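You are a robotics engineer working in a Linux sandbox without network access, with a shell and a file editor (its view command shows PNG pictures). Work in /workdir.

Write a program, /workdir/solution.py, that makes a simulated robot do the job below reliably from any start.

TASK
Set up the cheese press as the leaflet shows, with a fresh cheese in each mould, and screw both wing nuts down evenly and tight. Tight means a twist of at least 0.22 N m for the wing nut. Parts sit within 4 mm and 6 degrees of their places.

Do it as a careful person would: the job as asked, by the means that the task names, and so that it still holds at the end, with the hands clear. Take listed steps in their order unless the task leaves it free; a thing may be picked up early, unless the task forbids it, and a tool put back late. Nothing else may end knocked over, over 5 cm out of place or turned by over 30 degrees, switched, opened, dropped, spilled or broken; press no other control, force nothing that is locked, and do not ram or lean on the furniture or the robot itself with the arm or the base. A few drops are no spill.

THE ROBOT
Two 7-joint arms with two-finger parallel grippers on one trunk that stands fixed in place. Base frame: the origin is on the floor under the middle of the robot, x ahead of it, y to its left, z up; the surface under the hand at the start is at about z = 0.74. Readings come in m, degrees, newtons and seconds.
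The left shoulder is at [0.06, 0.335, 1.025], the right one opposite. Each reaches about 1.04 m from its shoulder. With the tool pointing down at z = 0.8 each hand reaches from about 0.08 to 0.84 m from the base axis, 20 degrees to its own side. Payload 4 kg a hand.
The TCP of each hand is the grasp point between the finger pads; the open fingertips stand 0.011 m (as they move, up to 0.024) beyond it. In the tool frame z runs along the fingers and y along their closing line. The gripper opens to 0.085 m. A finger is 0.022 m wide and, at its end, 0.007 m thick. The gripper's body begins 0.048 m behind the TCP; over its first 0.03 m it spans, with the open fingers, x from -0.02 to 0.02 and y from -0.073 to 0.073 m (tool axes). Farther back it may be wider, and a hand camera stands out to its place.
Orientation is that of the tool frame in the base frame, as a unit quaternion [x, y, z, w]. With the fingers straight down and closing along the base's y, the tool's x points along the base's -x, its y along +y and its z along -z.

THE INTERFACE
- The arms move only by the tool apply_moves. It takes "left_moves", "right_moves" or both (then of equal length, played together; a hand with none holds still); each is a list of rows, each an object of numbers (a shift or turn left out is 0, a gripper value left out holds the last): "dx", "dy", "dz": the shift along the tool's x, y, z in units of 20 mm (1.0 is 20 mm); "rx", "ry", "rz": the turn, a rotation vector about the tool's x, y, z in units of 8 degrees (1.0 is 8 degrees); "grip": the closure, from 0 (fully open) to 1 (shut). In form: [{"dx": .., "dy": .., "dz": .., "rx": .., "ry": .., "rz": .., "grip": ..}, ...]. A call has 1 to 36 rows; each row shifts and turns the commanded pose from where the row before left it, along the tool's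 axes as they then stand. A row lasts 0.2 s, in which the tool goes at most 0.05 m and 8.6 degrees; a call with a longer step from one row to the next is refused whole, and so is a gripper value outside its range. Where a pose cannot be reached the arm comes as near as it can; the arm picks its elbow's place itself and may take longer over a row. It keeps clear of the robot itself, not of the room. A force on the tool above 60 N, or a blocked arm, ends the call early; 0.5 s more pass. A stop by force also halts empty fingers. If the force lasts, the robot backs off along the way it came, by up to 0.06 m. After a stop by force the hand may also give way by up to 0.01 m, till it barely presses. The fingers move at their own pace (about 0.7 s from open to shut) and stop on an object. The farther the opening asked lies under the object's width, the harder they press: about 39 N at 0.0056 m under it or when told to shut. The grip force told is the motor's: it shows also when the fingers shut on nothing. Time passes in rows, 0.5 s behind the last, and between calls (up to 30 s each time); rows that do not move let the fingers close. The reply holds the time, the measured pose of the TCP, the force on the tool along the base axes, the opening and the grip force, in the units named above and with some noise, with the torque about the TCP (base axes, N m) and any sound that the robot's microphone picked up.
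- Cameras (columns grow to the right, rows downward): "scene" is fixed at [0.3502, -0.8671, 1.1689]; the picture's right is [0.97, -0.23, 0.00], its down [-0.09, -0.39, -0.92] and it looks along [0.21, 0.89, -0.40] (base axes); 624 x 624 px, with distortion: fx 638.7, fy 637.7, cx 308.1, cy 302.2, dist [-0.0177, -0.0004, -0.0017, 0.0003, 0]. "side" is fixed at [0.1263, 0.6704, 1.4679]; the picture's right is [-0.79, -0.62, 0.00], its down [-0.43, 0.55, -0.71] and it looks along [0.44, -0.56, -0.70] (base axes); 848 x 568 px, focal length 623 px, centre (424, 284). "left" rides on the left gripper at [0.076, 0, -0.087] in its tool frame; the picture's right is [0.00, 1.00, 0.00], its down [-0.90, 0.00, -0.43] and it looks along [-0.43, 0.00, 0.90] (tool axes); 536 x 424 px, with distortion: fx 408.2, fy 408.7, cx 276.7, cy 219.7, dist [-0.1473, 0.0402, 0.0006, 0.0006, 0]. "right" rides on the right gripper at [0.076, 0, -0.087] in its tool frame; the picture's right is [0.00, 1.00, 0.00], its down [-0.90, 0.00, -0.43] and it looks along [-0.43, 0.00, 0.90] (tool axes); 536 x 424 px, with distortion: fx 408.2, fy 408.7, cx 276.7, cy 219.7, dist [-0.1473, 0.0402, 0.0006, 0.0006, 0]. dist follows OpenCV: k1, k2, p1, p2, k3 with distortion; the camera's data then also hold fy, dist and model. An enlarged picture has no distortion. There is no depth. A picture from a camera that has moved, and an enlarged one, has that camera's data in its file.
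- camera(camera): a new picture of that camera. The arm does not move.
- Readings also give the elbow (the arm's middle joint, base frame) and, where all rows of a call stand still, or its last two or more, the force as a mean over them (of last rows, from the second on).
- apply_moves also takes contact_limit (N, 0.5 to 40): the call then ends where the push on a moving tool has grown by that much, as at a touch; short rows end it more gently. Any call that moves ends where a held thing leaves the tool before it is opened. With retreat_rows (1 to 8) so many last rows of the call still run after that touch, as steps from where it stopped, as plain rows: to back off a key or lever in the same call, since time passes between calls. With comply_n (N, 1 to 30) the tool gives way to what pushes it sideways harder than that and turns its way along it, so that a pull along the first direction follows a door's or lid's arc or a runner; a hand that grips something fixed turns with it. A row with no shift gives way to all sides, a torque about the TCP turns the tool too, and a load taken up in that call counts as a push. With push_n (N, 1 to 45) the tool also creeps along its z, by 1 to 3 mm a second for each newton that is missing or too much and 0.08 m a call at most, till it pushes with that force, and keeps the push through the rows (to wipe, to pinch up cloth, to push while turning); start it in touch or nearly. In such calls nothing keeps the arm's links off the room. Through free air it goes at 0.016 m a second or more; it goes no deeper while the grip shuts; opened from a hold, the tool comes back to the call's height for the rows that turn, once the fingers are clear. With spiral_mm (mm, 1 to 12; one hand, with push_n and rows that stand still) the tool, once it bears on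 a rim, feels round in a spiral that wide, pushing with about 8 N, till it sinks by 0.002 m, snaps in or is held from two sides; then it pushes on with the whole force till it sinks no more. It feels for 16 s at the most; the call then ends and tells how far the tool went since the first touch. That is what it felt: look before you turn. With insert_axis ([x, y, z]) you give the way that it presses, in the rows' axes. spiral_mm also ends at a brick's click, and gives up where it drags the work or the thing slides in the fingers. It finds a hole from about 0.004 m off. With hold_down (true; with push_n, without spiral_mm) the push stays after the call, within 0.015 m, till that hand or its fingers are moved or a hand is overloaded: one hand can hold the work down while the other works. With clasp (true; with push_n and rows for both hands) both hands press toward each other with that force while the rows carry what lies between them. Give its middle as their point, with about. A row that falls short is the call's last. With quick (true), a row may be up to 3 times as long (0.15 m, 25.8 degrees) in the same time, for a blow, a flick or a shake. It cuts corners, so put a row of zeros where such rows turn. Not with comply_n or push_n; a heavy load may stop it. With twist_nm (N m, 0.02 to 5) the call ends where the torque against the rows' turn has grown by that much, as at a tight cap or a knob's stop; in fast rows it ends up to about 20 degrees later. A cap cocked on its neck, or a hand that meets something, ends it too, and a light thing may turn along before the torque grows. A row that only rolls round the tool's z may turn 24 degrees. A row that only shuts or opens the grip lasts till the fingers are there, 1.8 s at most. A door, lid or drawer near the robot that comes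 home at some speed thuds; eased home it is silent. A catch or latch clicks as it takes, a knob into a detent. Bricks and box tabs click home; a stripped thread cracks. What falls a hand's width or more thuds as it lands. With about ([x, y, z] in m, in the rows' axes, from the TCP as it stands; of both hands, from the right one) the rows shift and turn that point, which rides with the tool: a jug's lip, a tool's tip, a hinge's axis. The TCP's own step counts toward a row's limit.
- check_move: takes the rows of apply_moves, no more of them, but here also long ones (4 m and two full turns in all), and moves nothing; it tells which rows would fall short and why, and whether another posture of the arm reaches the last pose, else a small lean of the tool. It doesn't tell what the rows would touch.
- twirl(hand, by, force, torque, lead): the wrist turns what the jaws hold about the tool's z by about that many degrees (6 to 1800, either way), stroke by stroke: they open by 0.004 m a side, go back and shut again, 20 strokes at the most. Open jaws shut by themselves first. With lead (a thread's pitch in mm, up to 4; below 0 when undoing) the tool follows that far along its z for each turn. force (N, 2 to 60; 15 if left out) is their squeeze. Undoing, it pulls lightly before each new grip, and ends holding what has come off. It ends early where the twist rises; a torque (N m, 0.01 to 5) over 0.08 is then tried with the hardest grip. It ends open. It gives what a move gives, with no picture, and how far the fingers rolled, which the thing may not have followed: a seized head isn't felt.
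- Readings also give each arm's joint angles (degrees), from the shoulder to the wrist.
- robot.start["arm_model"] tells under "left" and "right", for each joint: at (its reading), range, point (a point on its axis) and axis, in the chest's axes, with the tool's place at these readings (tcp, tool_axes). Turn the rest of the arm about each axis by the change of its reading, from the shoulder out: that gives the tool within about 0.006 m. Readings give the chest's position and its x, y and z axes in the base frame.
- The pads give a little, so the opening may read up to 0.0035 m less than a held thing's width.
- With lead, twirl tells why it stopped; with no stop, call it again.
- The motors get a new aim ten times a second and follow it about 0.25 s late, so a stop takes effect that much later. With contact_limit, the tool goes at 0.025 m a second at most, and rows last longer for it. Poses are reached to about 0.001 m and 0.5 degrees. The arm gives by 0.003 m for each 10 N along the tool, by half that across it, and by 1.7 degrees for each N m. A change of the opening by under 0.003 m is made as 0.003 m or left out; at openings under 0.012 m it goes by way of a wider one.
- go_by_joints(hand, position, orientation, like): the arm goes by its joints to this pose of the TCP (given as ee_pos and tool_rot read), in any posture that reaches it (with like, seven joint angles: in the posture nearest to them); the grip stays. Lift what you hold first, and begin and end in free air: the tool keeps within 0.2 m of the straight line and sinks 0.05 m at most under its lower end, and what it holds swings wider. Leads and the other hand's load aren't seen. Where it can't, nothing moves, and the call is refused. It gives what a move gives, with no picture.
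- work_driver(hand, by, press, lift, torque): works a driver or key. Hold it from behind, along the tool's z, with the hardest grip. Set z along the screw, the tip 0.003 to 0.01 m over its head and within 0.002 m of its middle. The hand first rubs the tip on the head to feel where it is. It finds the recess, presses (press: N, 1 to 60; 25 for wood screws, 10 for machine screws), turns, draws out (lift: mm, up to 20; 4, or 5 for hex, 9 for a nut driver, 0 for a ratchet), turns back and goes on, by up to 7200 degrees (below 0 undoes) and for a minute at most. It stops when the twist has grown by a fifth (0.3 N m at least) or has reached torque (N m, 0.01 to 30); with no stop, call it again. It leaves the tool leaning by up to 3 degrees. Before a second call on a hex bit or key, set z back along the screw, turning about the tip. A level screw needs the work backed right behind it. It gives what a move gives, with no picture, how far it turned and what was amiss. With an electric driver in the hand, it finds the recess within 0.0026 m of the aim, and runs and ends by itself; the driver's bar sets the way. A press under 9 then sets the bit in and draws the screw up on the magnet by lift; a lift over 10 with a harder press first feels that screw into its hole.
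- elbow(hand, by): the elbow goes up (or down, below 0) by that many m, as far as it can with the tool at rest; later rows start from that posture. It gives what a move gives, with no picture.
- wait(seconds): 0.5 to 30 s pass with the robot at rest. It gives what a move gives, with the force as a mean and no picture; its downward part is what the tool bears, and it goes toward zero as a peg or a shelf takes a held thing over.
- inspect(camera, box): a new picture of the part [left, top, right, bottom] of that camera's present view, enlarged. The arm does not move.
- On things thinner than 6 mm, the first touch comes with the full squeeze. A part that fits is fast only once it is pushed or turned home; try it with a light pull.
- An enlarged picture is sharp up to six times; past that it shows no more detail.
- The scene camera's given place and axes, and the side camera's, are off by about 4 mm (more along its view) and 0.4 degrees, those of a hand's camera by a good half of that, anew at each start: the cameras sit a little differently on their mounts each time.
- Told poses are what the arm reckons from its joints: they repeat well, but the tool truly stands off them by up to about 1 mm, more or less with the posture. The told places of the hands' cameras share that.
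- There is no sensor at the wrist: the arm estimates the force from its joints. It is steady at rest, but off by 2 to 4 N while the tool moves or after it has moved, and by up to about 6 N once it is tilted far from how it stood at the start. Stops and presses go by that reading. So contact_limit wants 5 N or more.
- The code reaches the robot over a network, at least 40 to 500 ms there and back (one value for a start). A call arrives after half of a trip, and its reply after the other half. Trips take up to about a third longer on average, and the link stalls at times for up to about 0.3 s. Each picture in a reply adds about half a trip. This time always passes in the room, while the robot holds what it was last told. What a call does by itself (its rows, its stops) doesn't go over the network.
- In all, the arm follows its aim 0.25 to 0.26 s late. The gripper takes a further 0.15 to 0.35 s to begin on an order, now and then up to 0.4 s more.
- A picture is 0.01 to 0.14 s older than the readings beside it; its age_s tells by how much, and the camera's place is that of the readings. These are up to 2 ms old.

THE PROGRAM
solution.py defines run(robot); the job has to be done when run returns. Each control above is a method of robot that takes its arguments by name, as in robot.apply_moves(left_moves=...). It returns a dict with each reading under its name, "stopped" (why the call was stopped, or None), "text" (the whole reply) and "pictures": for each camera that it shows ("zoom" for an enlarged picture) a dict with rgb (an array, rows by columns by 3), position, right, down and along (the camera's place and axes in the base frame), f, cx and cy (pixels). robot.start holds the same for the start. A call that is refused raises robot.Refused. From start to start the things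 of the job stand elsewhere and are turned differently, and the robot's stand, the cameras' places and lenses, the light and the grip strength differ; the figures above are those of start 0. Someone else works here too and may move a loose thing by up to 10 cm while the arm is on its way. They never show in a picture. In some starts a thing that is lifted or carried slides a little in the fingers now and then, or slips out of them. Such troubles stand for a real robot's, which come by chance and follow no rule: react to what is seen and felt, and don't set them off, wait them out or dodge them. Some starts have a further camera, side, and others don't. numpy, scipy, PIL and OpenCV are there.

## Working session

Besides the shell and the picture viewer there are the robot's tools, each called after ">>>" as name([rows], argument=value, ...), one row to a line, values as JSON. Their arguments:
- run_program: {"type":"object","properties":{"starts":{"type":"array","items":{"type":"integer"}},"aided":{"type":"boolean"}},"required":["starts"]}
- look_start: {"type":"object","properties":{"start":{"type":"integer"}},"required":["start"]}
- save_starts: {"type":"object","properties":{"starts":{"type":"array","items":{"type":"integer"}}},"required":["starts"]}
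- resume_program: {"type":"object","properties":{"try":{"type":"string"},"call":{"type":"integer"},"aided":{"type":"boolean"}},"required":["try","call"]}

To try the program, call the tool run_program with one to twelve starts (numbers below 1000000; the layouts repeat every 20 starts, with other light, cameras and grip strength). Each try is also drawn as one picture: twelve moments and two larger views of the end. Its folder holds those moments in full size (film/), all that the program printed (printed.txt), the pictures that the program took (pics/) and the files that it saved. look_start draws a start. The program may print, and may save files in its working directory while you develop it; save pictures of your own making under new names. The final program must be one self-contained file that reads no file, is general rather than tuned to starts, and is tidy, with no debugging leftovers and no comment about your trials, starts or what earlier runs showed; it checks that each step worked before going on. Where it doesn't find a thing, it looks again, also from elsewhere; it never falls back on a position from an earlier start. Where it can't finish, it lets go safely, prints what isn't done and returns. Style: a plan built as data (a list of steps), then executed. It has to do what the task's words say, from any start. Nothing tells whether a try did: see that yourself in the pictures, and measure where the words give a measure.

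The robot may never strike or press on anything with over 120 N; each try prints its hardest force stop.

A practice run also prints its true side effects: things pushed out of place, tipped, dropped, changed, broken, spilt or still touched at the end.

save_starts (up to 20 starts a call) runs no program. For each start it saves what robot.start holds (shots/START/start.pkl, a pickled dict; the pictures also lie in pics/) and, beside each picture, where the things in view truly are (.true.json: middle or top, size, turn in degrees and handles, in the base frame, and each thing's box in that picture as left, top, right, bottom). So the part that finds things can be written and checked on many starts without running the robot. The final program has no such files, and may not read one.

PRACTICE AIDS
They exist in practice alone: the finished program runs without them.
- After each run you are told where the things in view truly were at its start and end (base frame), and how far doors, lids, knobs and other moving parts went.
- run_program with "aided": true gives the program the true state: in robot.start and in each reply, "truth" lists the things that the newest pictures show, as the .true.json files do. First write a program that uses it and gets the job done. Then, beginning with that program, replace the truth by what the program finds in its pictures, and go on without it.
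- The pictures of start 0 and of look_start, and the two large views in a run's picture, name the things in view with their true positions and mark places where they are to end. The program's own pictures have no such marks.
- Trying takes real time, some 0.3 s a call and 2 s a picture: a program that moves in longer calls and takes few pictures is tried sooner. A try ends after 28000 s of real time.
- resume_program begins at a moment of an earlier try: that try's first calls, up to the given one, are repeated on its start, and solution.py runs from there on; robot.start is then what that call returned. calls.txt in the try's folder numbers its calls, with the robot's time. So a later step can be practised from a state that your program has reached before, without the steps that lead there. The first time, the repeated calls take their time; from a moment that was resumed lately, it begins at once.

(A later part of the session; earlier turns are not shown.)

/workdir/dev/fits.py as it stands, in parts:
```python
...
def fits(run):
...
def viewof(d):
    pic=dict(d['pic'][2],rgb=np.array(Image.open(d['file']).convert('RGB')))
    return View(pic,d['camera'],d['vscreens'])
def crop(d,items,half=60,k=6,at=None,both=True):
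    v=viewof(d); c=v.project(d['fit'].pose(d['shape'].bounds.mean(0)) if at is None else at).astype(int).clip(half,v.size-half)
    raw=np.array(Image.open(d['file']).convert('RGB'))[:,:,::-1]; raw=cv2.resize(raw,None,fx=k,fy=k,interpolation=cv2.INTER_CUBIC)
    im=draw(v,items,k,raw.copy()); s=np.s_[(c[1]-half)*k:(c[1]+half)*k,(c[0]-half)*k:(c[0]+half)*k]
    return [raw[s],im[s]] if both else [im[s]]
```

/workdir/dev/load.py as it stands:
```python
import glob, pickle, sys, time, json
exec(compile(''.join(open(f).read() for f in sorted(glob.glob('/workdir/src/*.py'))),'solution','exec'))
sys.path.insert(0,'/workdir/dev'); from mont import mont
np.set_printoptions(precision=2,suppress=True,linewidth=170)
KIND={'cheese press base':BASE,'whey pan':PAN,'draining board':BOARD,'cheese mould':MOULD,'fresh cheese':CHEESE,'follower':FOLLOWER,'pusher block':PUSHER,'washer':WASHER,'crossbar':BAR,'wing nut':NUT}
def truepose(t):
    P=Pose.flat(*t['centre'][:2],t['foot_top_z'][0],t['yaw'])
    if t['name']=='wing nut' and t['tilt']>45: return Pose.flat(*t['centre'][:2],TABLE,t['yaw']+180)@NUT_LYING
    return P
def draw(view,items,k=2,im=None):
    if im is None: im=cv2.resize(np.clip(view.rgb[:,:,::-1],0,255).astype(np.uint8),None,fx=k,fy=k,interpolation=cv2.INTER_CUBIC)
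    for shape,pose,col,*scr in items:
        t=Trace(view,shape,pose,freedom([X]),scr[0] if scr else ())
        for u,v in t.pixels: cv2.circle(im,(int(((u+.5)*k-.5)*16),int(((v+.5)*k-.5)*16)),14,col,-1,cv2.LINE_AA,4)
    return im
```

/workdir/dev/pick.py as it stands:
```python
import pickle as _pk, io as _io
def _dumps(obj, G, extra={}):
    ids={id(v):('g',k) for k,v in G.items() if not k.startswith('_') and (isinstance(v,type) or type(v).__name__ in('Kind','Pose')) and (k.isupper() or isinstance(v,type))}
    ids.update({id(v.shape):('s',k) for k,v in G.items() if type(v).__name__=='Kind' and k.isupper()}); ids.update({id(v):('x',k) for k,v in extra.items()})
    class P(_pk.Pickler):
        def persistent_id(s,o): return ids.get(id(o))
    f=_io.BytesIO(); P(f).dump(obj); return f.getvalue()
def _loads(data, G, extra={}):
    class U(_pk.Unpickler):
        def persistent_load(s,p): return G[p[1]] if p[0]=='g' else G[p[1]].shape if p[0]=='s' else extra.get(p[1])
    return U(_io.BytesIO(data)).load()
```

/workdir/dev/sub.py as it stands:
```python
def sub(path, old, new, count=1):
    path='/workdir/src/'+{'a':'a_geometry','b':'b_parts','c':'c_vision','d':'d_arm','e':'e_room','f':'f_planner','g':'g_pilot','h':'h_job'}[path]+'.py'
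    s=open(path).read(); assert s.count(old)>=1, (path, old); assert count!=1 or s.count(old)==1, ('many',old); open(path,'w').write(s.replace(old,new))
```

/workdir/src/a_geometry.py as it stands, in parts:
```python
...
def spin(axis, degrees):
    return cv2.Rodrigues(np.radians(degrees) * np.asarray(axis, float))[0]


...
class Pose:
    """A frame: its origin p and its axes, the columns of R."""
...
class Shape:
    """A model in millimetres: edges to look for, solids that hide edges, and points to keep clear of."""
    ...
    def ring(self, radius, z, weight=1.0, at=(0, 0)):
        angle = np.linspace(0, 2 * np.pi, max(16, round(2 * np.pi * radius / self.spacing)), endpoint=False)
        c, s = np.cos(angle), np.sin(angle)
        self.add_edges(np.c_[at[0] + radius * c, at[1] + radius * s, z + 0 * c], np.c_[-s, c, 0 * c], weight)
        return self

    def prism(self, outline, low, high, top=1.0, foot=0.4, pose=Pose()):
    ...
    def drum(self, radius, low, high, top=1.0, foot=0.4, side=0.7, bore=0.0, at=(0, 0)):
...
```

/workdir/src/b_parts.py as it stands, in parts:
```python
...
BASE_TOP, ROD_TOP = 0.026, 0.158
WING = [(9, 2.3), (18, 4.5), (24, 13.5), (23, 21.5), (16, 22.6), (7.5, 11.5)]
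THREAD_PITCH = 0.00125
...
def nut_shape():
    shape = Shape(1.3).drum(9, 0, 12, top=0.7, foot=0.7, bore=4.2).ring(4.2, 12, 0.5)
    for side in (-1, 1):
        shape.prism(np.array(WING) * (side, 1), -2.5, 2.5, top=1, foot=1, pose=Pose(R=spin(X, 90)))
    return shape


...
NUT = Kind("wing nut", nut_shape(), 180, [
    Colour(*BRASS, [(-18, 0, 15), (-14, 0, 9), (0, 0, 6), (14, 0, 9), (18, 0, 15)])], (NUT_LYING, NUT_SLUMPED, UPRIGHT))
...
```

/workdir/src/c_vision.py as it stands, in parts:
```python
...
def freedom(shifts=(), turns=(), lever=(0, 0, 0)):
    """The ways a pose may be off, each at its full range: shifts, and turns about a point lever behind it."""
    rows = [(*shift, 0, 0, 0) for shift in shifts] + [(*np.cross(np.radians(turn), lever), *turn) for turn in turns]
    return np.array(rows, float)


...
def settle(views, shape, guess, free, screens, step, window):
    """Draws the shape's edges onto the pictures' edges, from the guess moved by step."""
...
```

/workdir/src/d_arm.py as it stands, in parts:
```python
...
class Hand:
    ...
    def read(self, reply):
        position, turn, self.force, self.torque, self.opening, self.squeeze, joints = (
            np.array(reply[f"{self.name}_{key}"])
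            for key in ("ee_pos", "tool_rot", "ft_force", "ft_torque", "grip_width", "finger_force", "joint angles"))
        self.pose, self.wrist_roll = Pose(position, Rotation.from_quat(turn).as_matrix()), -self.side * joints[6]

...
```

View /tmp/a.png

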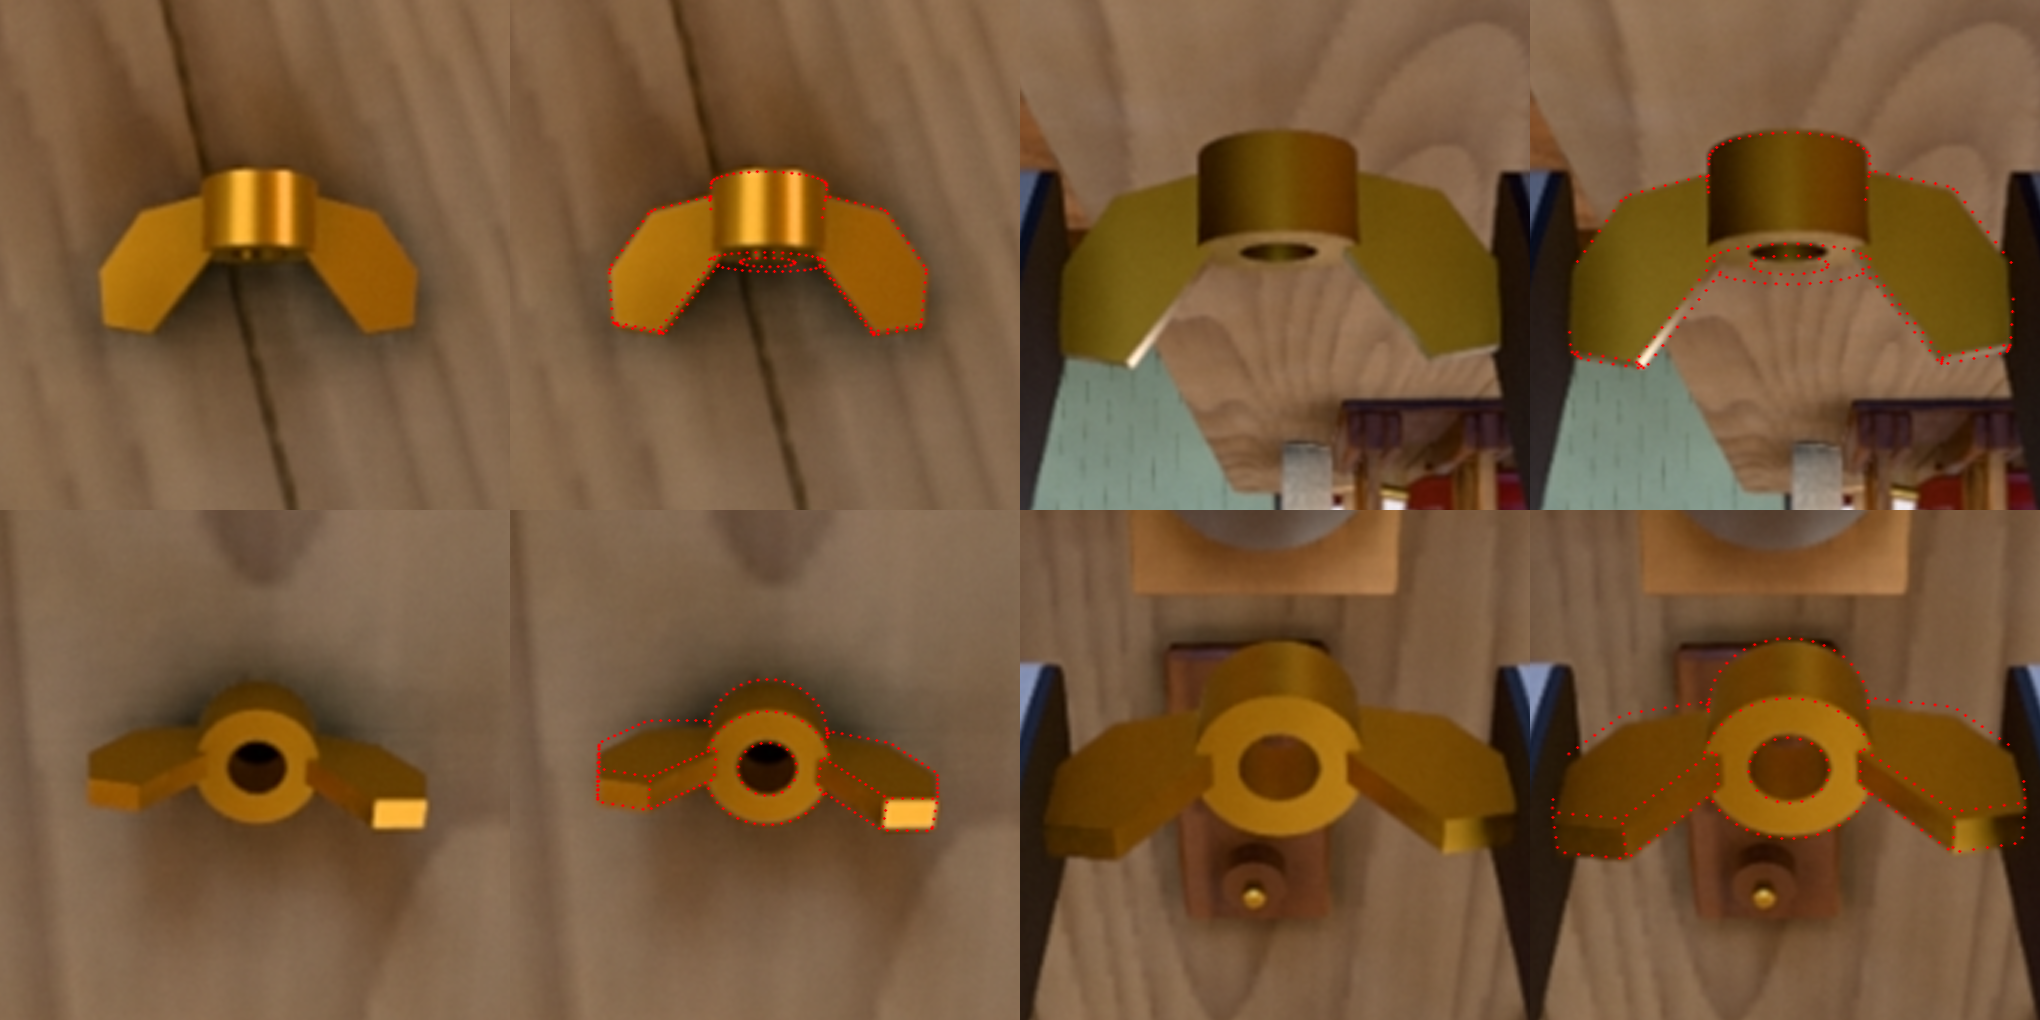

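```bash
cd /workdir && cat > dev/n2.py <<'E'
exec(open('/workdir/dev/fits.py').read())
F={}
for d in fits('027_start0'):
    if d['kind'] is NUT and d['fit'].quality>0.42: F.setdefault(d['n'],d)
F=list(F.values())[::2]
for d in F: d['view']=viewof(d); d['pose']=d['fit'].pose
print(len(F),[ (d['n'],round(d['pose'].tilt)) for d in F])
def shape_of(p):
    R,H,B,T=p[:4]; W=np.array(p[4:]).reshape(-1,2)
    s=Shape(1.3).drum(R,0,H,top=.7,foot=.7,bore=B).ring(B,H,.5)
    for side in(-1,1): s.prism(W*(side,1),-T,T,top=1,foot=1,pose=Pose(R=spin(X,90)))
    return s
def score(p,update=False):
    s=shape_of(p); q=[]
    for d in F:
        free=freedom(0.0012*np.eye(3),4*np.eye(3))
        f=settle([d['view']],s,d['pose'],free,d['screens'],np.zeros(6),1.5); q.append(f.quality)
        if update: d['pose']=f.pose
    return np.mean(q)
p=np.array([9,10.8,4.2,2.5, 7.5,1.9,18,4.5,24,13.5,23,21.5,16,22.6,7.5,11.5]); 
for _ in range(3): best=score(p,True)
print(best)
for step in (.5,.5,.25,.25,.12):
    for i in range(len(p)):
        if i==8: continue
        for sg in(1,-1):
            q=p.copy(); q[i]+=sg*step*(.5 if i in(0,2,3) else 1); v=score(q)
            if v>best+2e-4: p,best=q,v; break
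    score(p,True); best=score(p,True); print(step,round(best,4),p,flush=True)
pickle.dump(p,open('/tmp/nutp.pkl','wb'))
s=shape_of(p); ims=[]
for d in F[:8]: ims+=crop(d,[(s,d['pose'],(0,0,255),d['screens'])],half=85,k=3,both=False)
cv2.imwrite('/tmp/a.png',np.vstack([np.hstack(ims[i:i+4]) for i in range(0,8,4)]))
for d in F: print(d['n'],d['who'],(d['pose'].p-d['fit'].pose.p)*1000,round(d['pose'].tilt,1), d['truth']['foot_top_z'], d['pose'].p[2].round(4))
E
time python dev/n2.py
```

```text
36 [(0, 90), (2, 0), (4, 0), (6, 0), (8, 1), (10, 0), (12, 89), (14, 90), (18, 1), (21, 4), (26, 90), (32, 90), (34, 0), (36, 0), (38, 0), (42, 0), (44, 0), (46, 0), (48, 0), (50, 0), (52, 0), (54, 0), (56, 0), (58, 0), (60, 0), (62, 0), (64, 0), (66, 0), (68, 0), (71, 0), (73, 0), (75, 0), (77, 0), (79, 0), (81, 0), (83, 0)]
0.5682370696804872
0.5 0.6562 [ 9.   10.3   4.2   2.25  7.    1.9  17.5   5.   24.   13.5  23.   21.5  16.   22.6   8.   11.5 ]
0.5 0.7043 [ 9.  10.3  4.2  2.   7.5  1.9 18.   5.  24.  13.5 23.  21.5 16.  22.6  8.  11.5]
0.25 0.7136 [ 8.88 10.55  4.2   2.    7.5   1.9  18.    5.   24.   13.5  23.   21.5  16.   22.6   7.75 11.5 ]
0.25 0.7161 [ 8.88 10.55  4.2   2.    7.5   1.9  18.    5.   24.   13.75 23.   21.75 16.   22.85  7.5  11.5 ]
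0.12 0.7171 [ 8.88 10.67  4.2   2.    7.5   1.9  17.88  5.12 24.   13.75 23.   21.75 16.12 22.97  7.5  11.62]
0 locate [-0.01 -0.24  0.86] 93.7 [0.74, 0.758] 0.7499
2 check_hold [-0.09  1.28 -0.48] 4.9 [0.74, 0.764] 0.7394
4 check_hold [ 0.18 -0.56  0.09] 0.9 [0.907, 0.93] 0.9061
6 check_hold [ 0.31 -0.18  0.11] 0.3 [0.898, 0.921] 0.8975
8 check_hold [ 0.49 -0.27  0.22] 0.8 [0.897, 0.921] 0.8974
10 confirm [-0.14  0.04  0.21] 0.7 [0.894, 0.917] 0.8933
12 check_hold [ 0.3  -0.41  0.03] 89.9 [0.798, 0.816] 0.8063
14 locate [-0.43 -0.86 -1.57] 92.7 [0.733, 0.764] 0.7474
18 check_hold [-0.21 -0.12 -0.88] 12.2 [0.793, 0.824] 0.797
21 check_hold [0.92 0.58 2.7 ] 6.8 [0.906, 0.931] 0.9076
26 locate [-0.52 -0.24 -0.52] 89.7 [0.734, 0.761] 0.7485
32 locate [-0.64 -0.71 -1.77] 94.6 [0.734, 0.761] 0.7472
34 check_hold [-0.29  0.25 -0.35] 1.0 [0.74, 0.768] 0.743
36 check_hold [ 0.14  0.16 -0.73] 0.7 [0.906, 0.93] 0.9049
38 check_hold [0.03 0.03 0.88] 0.9 [0.898, 0.921] 0.8972
42 check_hold [ 0.82 -2.26  4.16] 0.9 [0.895, 0.918] 0.8948
44 locate [-0.51 -0.53 -1.49] 0.5 [0.894, 0.917] 0.8931
46 locate [-0.02 -0.54 -0.85] 0.3 [0.893, 0.916] 0.8926
48 locate [ 0.37 -0.29 -0.78] 0.1 [0.892, 0.915] 0.8914
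50 locate [ 0.38 -0.14 -0.54] 0.2 [0.891, 0.914] 0.8904
52 locate [ 0.29 -0.33 -0.8 ] 0.1 [0.89, 0.913] 0.8889
54 locate [-0.1  -0.58 -0.96] 0.2 [0.888, 0.911] 0.8874
56 locate [-0.67 -0.57 -1.19] 0.7 [0.895, 0.918] 0.8929
58 locate [-0.68 -0.69 -1.77] 0.3 [0.893, 0.916] 0.891
60 locate [-0.51 -0.42 -1.15] 0.5 [0.892, 0.915] 0.8904
62 locate [-0.51 -0.46 -1.3 ] 0.7 [0.891, 0.914] 0.889
64 locate [-0.29 -0.18 -0.87] 0.8 [0.89, 0.913] 0.8882
66 locate [-0.52 -0.23 -1.14] 0.2 [0.888, 0.911] 0.8871
68 locate [ 0.31 -0.31 -0.73] 0.4 [0.888, 0.911] 0.8872
71 locate [-1.59  0.37 -1.43] 1.1 [0.888, 0.911] 0.8861
73 locate [ 0.28 -0.62 -0.99] 0.2 [0.887, 0.91] 0.8862
75 locate [-0.11 -0.79 -1.16] 0.6 [0.887, 0.91] 0.886
77 locate [-0.34 -0.34 -0.97] 0.4 [0.887, 0.91] 0.8861
79 locate [-0.24 -0.99 -2.11] 0.7 [0.887, 0.91] 0.8849
81 locate [-0.33 -0.89 -1.6 ] 1.0 [0.887, 0.91] 0.8854
83 locate [-0.26 -0.81 -1.84] 0.4 [0.887, 0.91] 0.8852
real	1m0.584s
user	0m59.975s
sys	0m0.288s
```

```bash
cd /workdir && cat dev/sub.py && python - <<'E'
exec(open('dev/sub.py').read())
sub('b',"WING = [(9, 2.3), (18, 4.5), (24, 13.5), (23, 21.5), (16, 22.6), (7.5, 11.5)]","WING = [(7.5, 2), (18, 5), (24, 14), (23, 22), (16, 23), (7.5, 11.6)]")
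sub('b',"drum(9, 0, 12, top=0.7, foot=0.7, bore=4.2).ring(4.2, 12, 0.5)","drum(9, 0, 10.6, bore=4.2, foot=0.7).ring(4.2, 10.6)")
sub('b',"(side, 1), -2.5, 2.5, top=1","(side, 1), -2, 2, top=1")
E
sed -n 50,330p runs/027_start0/log.txt | grep -v "check_hold\|feel off" | cut -c1-170 | head -75
```

```text
def sub(path, old, new, count=1):
    path='/workdir/src/'+{'a':'a_geometry','b':'b_parts','c':'c_vision','d':'d_arm','e':'e_room','f':'f_planner','g':'g_pilot','h':'h_job'}[path]+'.py'
    s=open(path).read(); assert s.count(old)>=1, (path, old); assert count!=1 or s.count(old)==1, ('many',old); open(path,'w').write(s.replace(old,new))
361 738s  pick wing nut left cost 10.8 (430 -34 762) yaw 90 lean 50 -> (430 37 766) yaw 90 lean 40 table
364 752s    #14 locate wing nut q 0.59 seen 0.63 doubt 0.36 dist 194 moved (-1.4 -0.5 0.0) (-0.0 -14.9 3.3) err(0.2 0.0 -0.1) dyaw 0.1 tilt 90.4/90
368 760s    stop stopped in row 3 (left hand): the held thing left the tool F [-0.3, -0.8, 0.3] Tz 0.43
368 760s TROUBLE Slipped the wing nut slipped out of the fingers
375 776s  stock wing n:(-0.3 -0.6 1.0)
375 776s  pick wing nut left cost 11.0 (424 -29 762) yaw 101 lean 50 -> (430 37 766) yaw 90 lean 40 table
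378 789s    #17 locate wing nut q 0.56 seen 0.64 doubt 0.46 dist 194 moved (1.1 1.5 0.0) (2.1 -10.3 1.0) err(0.6 0.8 1.0) dyaw 1.3 tilt 90.1/120
382 798s    held 0.0481 39.0
385 808s    stop stopped in row 21 (left hand): CONTACT F [-1.0, 1.0, 0.9] Tz 0.14
388 811s  pick wing nut left cost 0.1 (430 53 766) yaw 93 lean 0 -> (605 144 921) yaw -133 lean 0 fine
390 814s    #20 locate wing nut q 0.36 seen 0.68 doubt 0.20 dist 186 moved (0.6 -5.4 0.0) (0.0 0.0 5.0) err(-0.8 4.3 0.3) dyaw -0.4 tilt 0.0/0
394 823s    held 0.0476 37.9
396 830s    #21 locate washer q 0.77 seen 0.82 doubt 0.14 dist 149 moved (2.7 -0.2 0.0) (0.0 0.0 0.0) err(-0.5 0.8 -0.0) tilt 0.0/0
396 830s    #21 locate rod q 0.62 seen 1.44 doubt 0.27 dist 135 moved (-1.2 -0.0 0.0) (0.0 0.0 0.0) err(0.9 1.0 -0.0)
400 839s ENGAGED at 3 (4.9 9.4 1.2)
404 842s    #23 confirm wing nut q 0.18 seen 0.68 doubt 1.16 dist 167 moved (2.3 1.0 0.4) (0.0 0.0 -0.8) err(-90.8 41.7 158.3) dyaw 7.6 tilt 0.0/120
404 842s TROUBLE Missing the wing nut is not where it was
408 849s  stock wing n:(1.0 3.1 1.0)
408 849s  pick wing nut left cost 22.9 (705 104 765) yaw -170 lean 0 -> (429 47 765) yaw 150 lean 0 table
410 860s    #26 locate wing nut q 0.48 seen 0.57 doubt 0.35 dist 182 moved (-0.5 -1.5 0.0) (0.2 -1.1 -0.5) err(0.5 1.6 1.0) dyaw -0.9 tilt 90.0/120
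414 868s    held 0.0188 39.0
420 881s  pick wing nut left cost 11.0 (439 61 762) yaw 60 lean 50 -> (430 37 766) yaw 90 lean 40 table
422 889s    #29 locate wing nut q 0.56 seen 0.64 doubt 0.44 dist 194 moved (-1.8 2.0 0.0) (5.5 9.6 -4.0) err(0.2 -0.9 0.9) dyaw -2.0 tilt 90.4/120
426 898s    stop stopped in row 4 (left hand): the held thing left the tool F [-0.7, -0.8, -0.3] Tz -0.17
426 898s TROUBLE Slipped the wing nut slipped out of the fingers
432 910s  stock wing n:(1.3 3.5 1.0)
432 910s  pick wing nut left cost 11.0 (439 73 762) yaw 66 lean 50 -> (430 37 766) yaw 90 lean 40 table
434 920s    #32 locate wing nut q 0.54 seen 0.64 doubt 0.46 dist 195 moved (-0.9 -3.9 0.0) (-4.0 -9.1 1.9) err(0.1 -0.3 1.0) dyaw 2.1 tilt 90.2/120
438 929s    held 0.0481 38.3
441 939s    stop stopped in row 21 (left hand): CONTACT F [-1.1, 1.5, 2.4] Tz 0.24
444 942s  pick wing nut left cost 0.1 (430 51 766) yaw 90 lean 0 -> (607 144 921) yaw -133 lean 0 fine
446 945s    #35 locate wing nut q 0.55 seen 0.68 doubt 0.18 dist 186 moved (0.8 -6.9 0.0) (0.0 0.0 4.5) err(-0.3 0.9 0.3) dyaw -1.6 tilt 0.0/0
451 954s    held 0.0481 38.4
453 961s    #36 locate washer q 0.75 seen 0.82 doubt 0.15 dist 148 moved (1.0 0.3 0.0) (0.0 0.0 0.0) err(-0.7 1.1 0.0) tilt 0.0/0
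453 961s    #36 locate rod q 0.66 seen 1.51 doubt 0.25 dist 135 moved (-1.1 -0.2 0.0) (0.0 0.0 0.0) err(-0.3 1.0 -0.0)
457 969s not at 3 the wing nut stays 2.3 mm above its place (2.8 -1.3 2.7) [[0.611, 0.142, 0.909], [0.614, -0.087, 0.906]]
460 977s    stop stopped in row 9 (left hand): CONTACT F [-1.8, 1.7, 3.5] Tz 0.29
462 981s ENGAGED at 2.5 (2.9 -0.9 2.6)
466 986s    #39 confirm wing nut q 0.39 seen 0.63 doubt 0.81 dist 166 moved (1.6 -0.1 -0.1) (0.0 0.0 -5.7) err(-0.4 1.0 -3.2) dyaw -4.3 tilt 0.0/8
466 986s TROUBLE Trouble the wing nut lies 5.0 mm off its place
467 987s  pick wing nut left cost 0.1 (612 143 921) yaw 104 lean 0 -> (607 144 921) yaw -133 lean 0 fine
469 990s    #40 locate wing nut q 0.41 seen 0.67 doubt 0.21 dist 169 moved (-0.1 0.2 0.0) (0.0 0.0 -2.1) err(-0.5 1.1 -3.2) dyaw -6.5 tilt 0.0/8
473 997s    held 0.0476 38.6
475 1003s    #41 locate washer q 0.79 seen 0.77 doubt 0.15 dist 147 moved (1.1 0.3 0.0) (0.0 0.0 0.0) err(-0.8 1.1 0.0) tilt 0.0/0
475 1003s    #41 locate rod q 0.58 seen 1.44 doubt 0.28 dist 134 moved (-1.1 -0.1 0.0) (0.0 0.0 0.0) err(-0.4 1.2 -0.0)
479 1010s ENGAGED at 3 (0.2 -1.1 -4.1)
483 1015s    #43 confirm wing nut q 0.53 seen 0.68 doubt 0.66 dist 164 moved (0.6 -0.5 -1.0) (0.0 0.0 2.9) err(-0.2 1.7 -2.1) dyaw -0.3 tilt 0.0/0
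483 1015s    #43 locate wing nut q 0.51 seen 0.68 doubt 0.17 dist 164 moved (0.8 -1.0 0.0) (0.0 0.0 2.8) err(-0.0 1.2 -1.1) dyaw -0.5 tilt 0.0/0
483 1015s DONE 15 fit the left wing nut cpu 30
486 1024s    #44 locate wing nut q 0.51 seen 0.61 doubt 0.17 dist 162 moved (5.1 1.1 0.0) (0.0 0.0 3.4) err(0.3 -0.4 -0.1) dyaw 1.9 tilt 0.0/0
490 1033s  stroke y -86 (1843.2 20.0 0.6) z 894.11 twist 0.00 err(0.3 -0.4 0.4) dyaw -1.5 tilt 0.0/0
492 1041s    #45 locate wing nut q 0.50 seen 0.67 doubt 0.16 dist 162 moved (0.3 0.4 0.0) (0.0 0.0 0.3) err(0.6 0.1 0.4) dyaw -1.2 tilt 0.0/0
496 1050s  stroke y -86 (1701.7 20.0 0.6) z 893.48 twist 0.00 err(0.6 0.1 -0.2) dyaw -2.9 tilt 0.0/0
498 1057s    #46 locate wing nut q 0.50 seen 0.67 doubt 0.16 dist 163 moved (0.2 0.0 0.0) (0.0 0.0 1.2) err(0.7 0.1 -0.2) dyaw -1.7 tilt 0.0/0
502 1067s  stroke y -86 (1522.0 20.0 0.6) z 892.86 twist 0.00 err(0.7 0.1 0.2) dyaw -3.0 tilt 0.0/0
504 1074s    #47 locate wing nut q 0.49 seen 0.67 doubt 0.17 dist 163 moved (-0.3 -0.2 0.0) (0.0 0.0 2.7) err(0.4 -0.2 0.2) dyaw -0.2 tilt 0.0/0
508 1084s  stroke y -86 (1340.8 20.0 0.6) z 892.22 twist 0.00 err(0.4 -0.2 -0.5) dyaw -2.8 tilt 0.0/0
510 1091s    #48 locate wing nut q 0.49 seen 0.67 doubt 0.17 dist 163 moved (-0.1 0.2 0.0) (0.0 0.0 2.8) err(0.3 -0.0 -0.5) dyaw 0.0 tilt 0.0/0
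514 1101s  stroke y -86 (1158.2 20.0 0.6) z 891.59 twist 0.00 err(0.3 -0.0 -0.1) dyaw -3.1 tilt 0.0/0
516 1108s    #49 locate wing nut q 0.49 seen 0.67 doubt 0.17 dist 162 moved (-0.2 0.3 0.0) (0.0 0.0 3.2) err(0.1 0.3 -0.1) dyaw 0.0 tilt 0.0/0
520 1118s  stroke y -86 (975.0 20.0 0.6) z 890.95 twist 0.00 err(0.1 0.3 0.2) dyaw -3.2 tilt 0.0/0
522 1126s    #50 locate wing nut q 0.51 seen 0.67 doubt 0.17 dist 163 moved (0.2 -0.4 0.0) (0.0 0.0 3.2) err(0.3 -0.1 0.2) dyaw -0.0 tilt 0.0/0
526 1135s  stroke y -86 (791.7 20.0 0.6) z 890.31 twist 0.00 err(0.3 -0.1 -0.4) dyaw -3.1 tilt 0.0/0
528 1142s    #51 locate wing nut q 0.49 seen 0.67 doubt 0.17 dist 163 moved (-0.1 0.1 0.0) (0.0 0.0 3.0) err(0.2 0.0 -0.4) dyaw -0.1 tilt 0.0/0
532 1152s  stroke y -86 (608.6 20.0 0.6) z 889.68 twist 0.00 err(0.2 0.0 -0.0) dyaw -3.2 tilt 0.0/0
534 1159s    #52 locate wing nut q 0.51 seen 0.67 doubt 0.16 dist 162 moved (-0.0 0.2 0.0) (0.0 0.0 3.1) err(0.1 0.2 -0.0) dyaw -0.2 tilt 0.0/0
538 1169s  stroke y -86 (425.5 20.0 0.6) z 889.04 twist 0.00 err(0.1 0.2 0.3) dyaw -3.3 tilt 0.0/0
540 1176s    #53 locate wing nut q 0.50 seen 0.67 doubt 0.17 dist 163 moved (0.0 0.1 0.0) (0.0 0.0 3.0) err(0.2 0.3 0.3) dyaw -0.3 tilt 0.0/0
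544 1186s  stroke y -86 (242.4 20.0 0.6) z 888.41 twist 0.00 err(0.2 0.3 -0.3) dyaw -2.5 tilt 0.0/0
546 1193s    #54 locate wing nut q 0.51 seen 0.67 doubt 0.16 dist 163 moved (0.6 -0.1 0.0) (0.0 0.0 0.9) err(0.8 0.2 -0.3) dyaw -1.6 tilt 0.0/0
550 1201s  stroke y -86 (59.1 20.0 0.6) z 888.20 twist 0.00 err(0.8 0.2 -0.5) dyaw -2.6 tilt 0.0/0
550 1201s DONE 16 run the right wing nut down cpu 32
553 1210s    #55 locate wing nut q 0.44 seen 0.67 doubt 0.20 dist 164 moved (-4.9 -1.4 0.0) (0.0 0.0 3.5) err(0.6 1.4 -1.1) dyaw 3.0 tilt 0.0/0
557 1220s  stroke y 145 (1843.2 20.0 0.6) z 894.06 twist 0.00 err(0.6 1.4 -0.6) dyaw -0.2 tilt 0.0/0
559 1227s    #56 locate wing nut q 0.49 seen 0.67 doubt 0.18 dist 164 moved (-1.1 -0.7 0.0) (0.0 0.0 -1.4) err(-0.5 0.7 -0.6) dyaw -1.6 tilt 0.0/0
```

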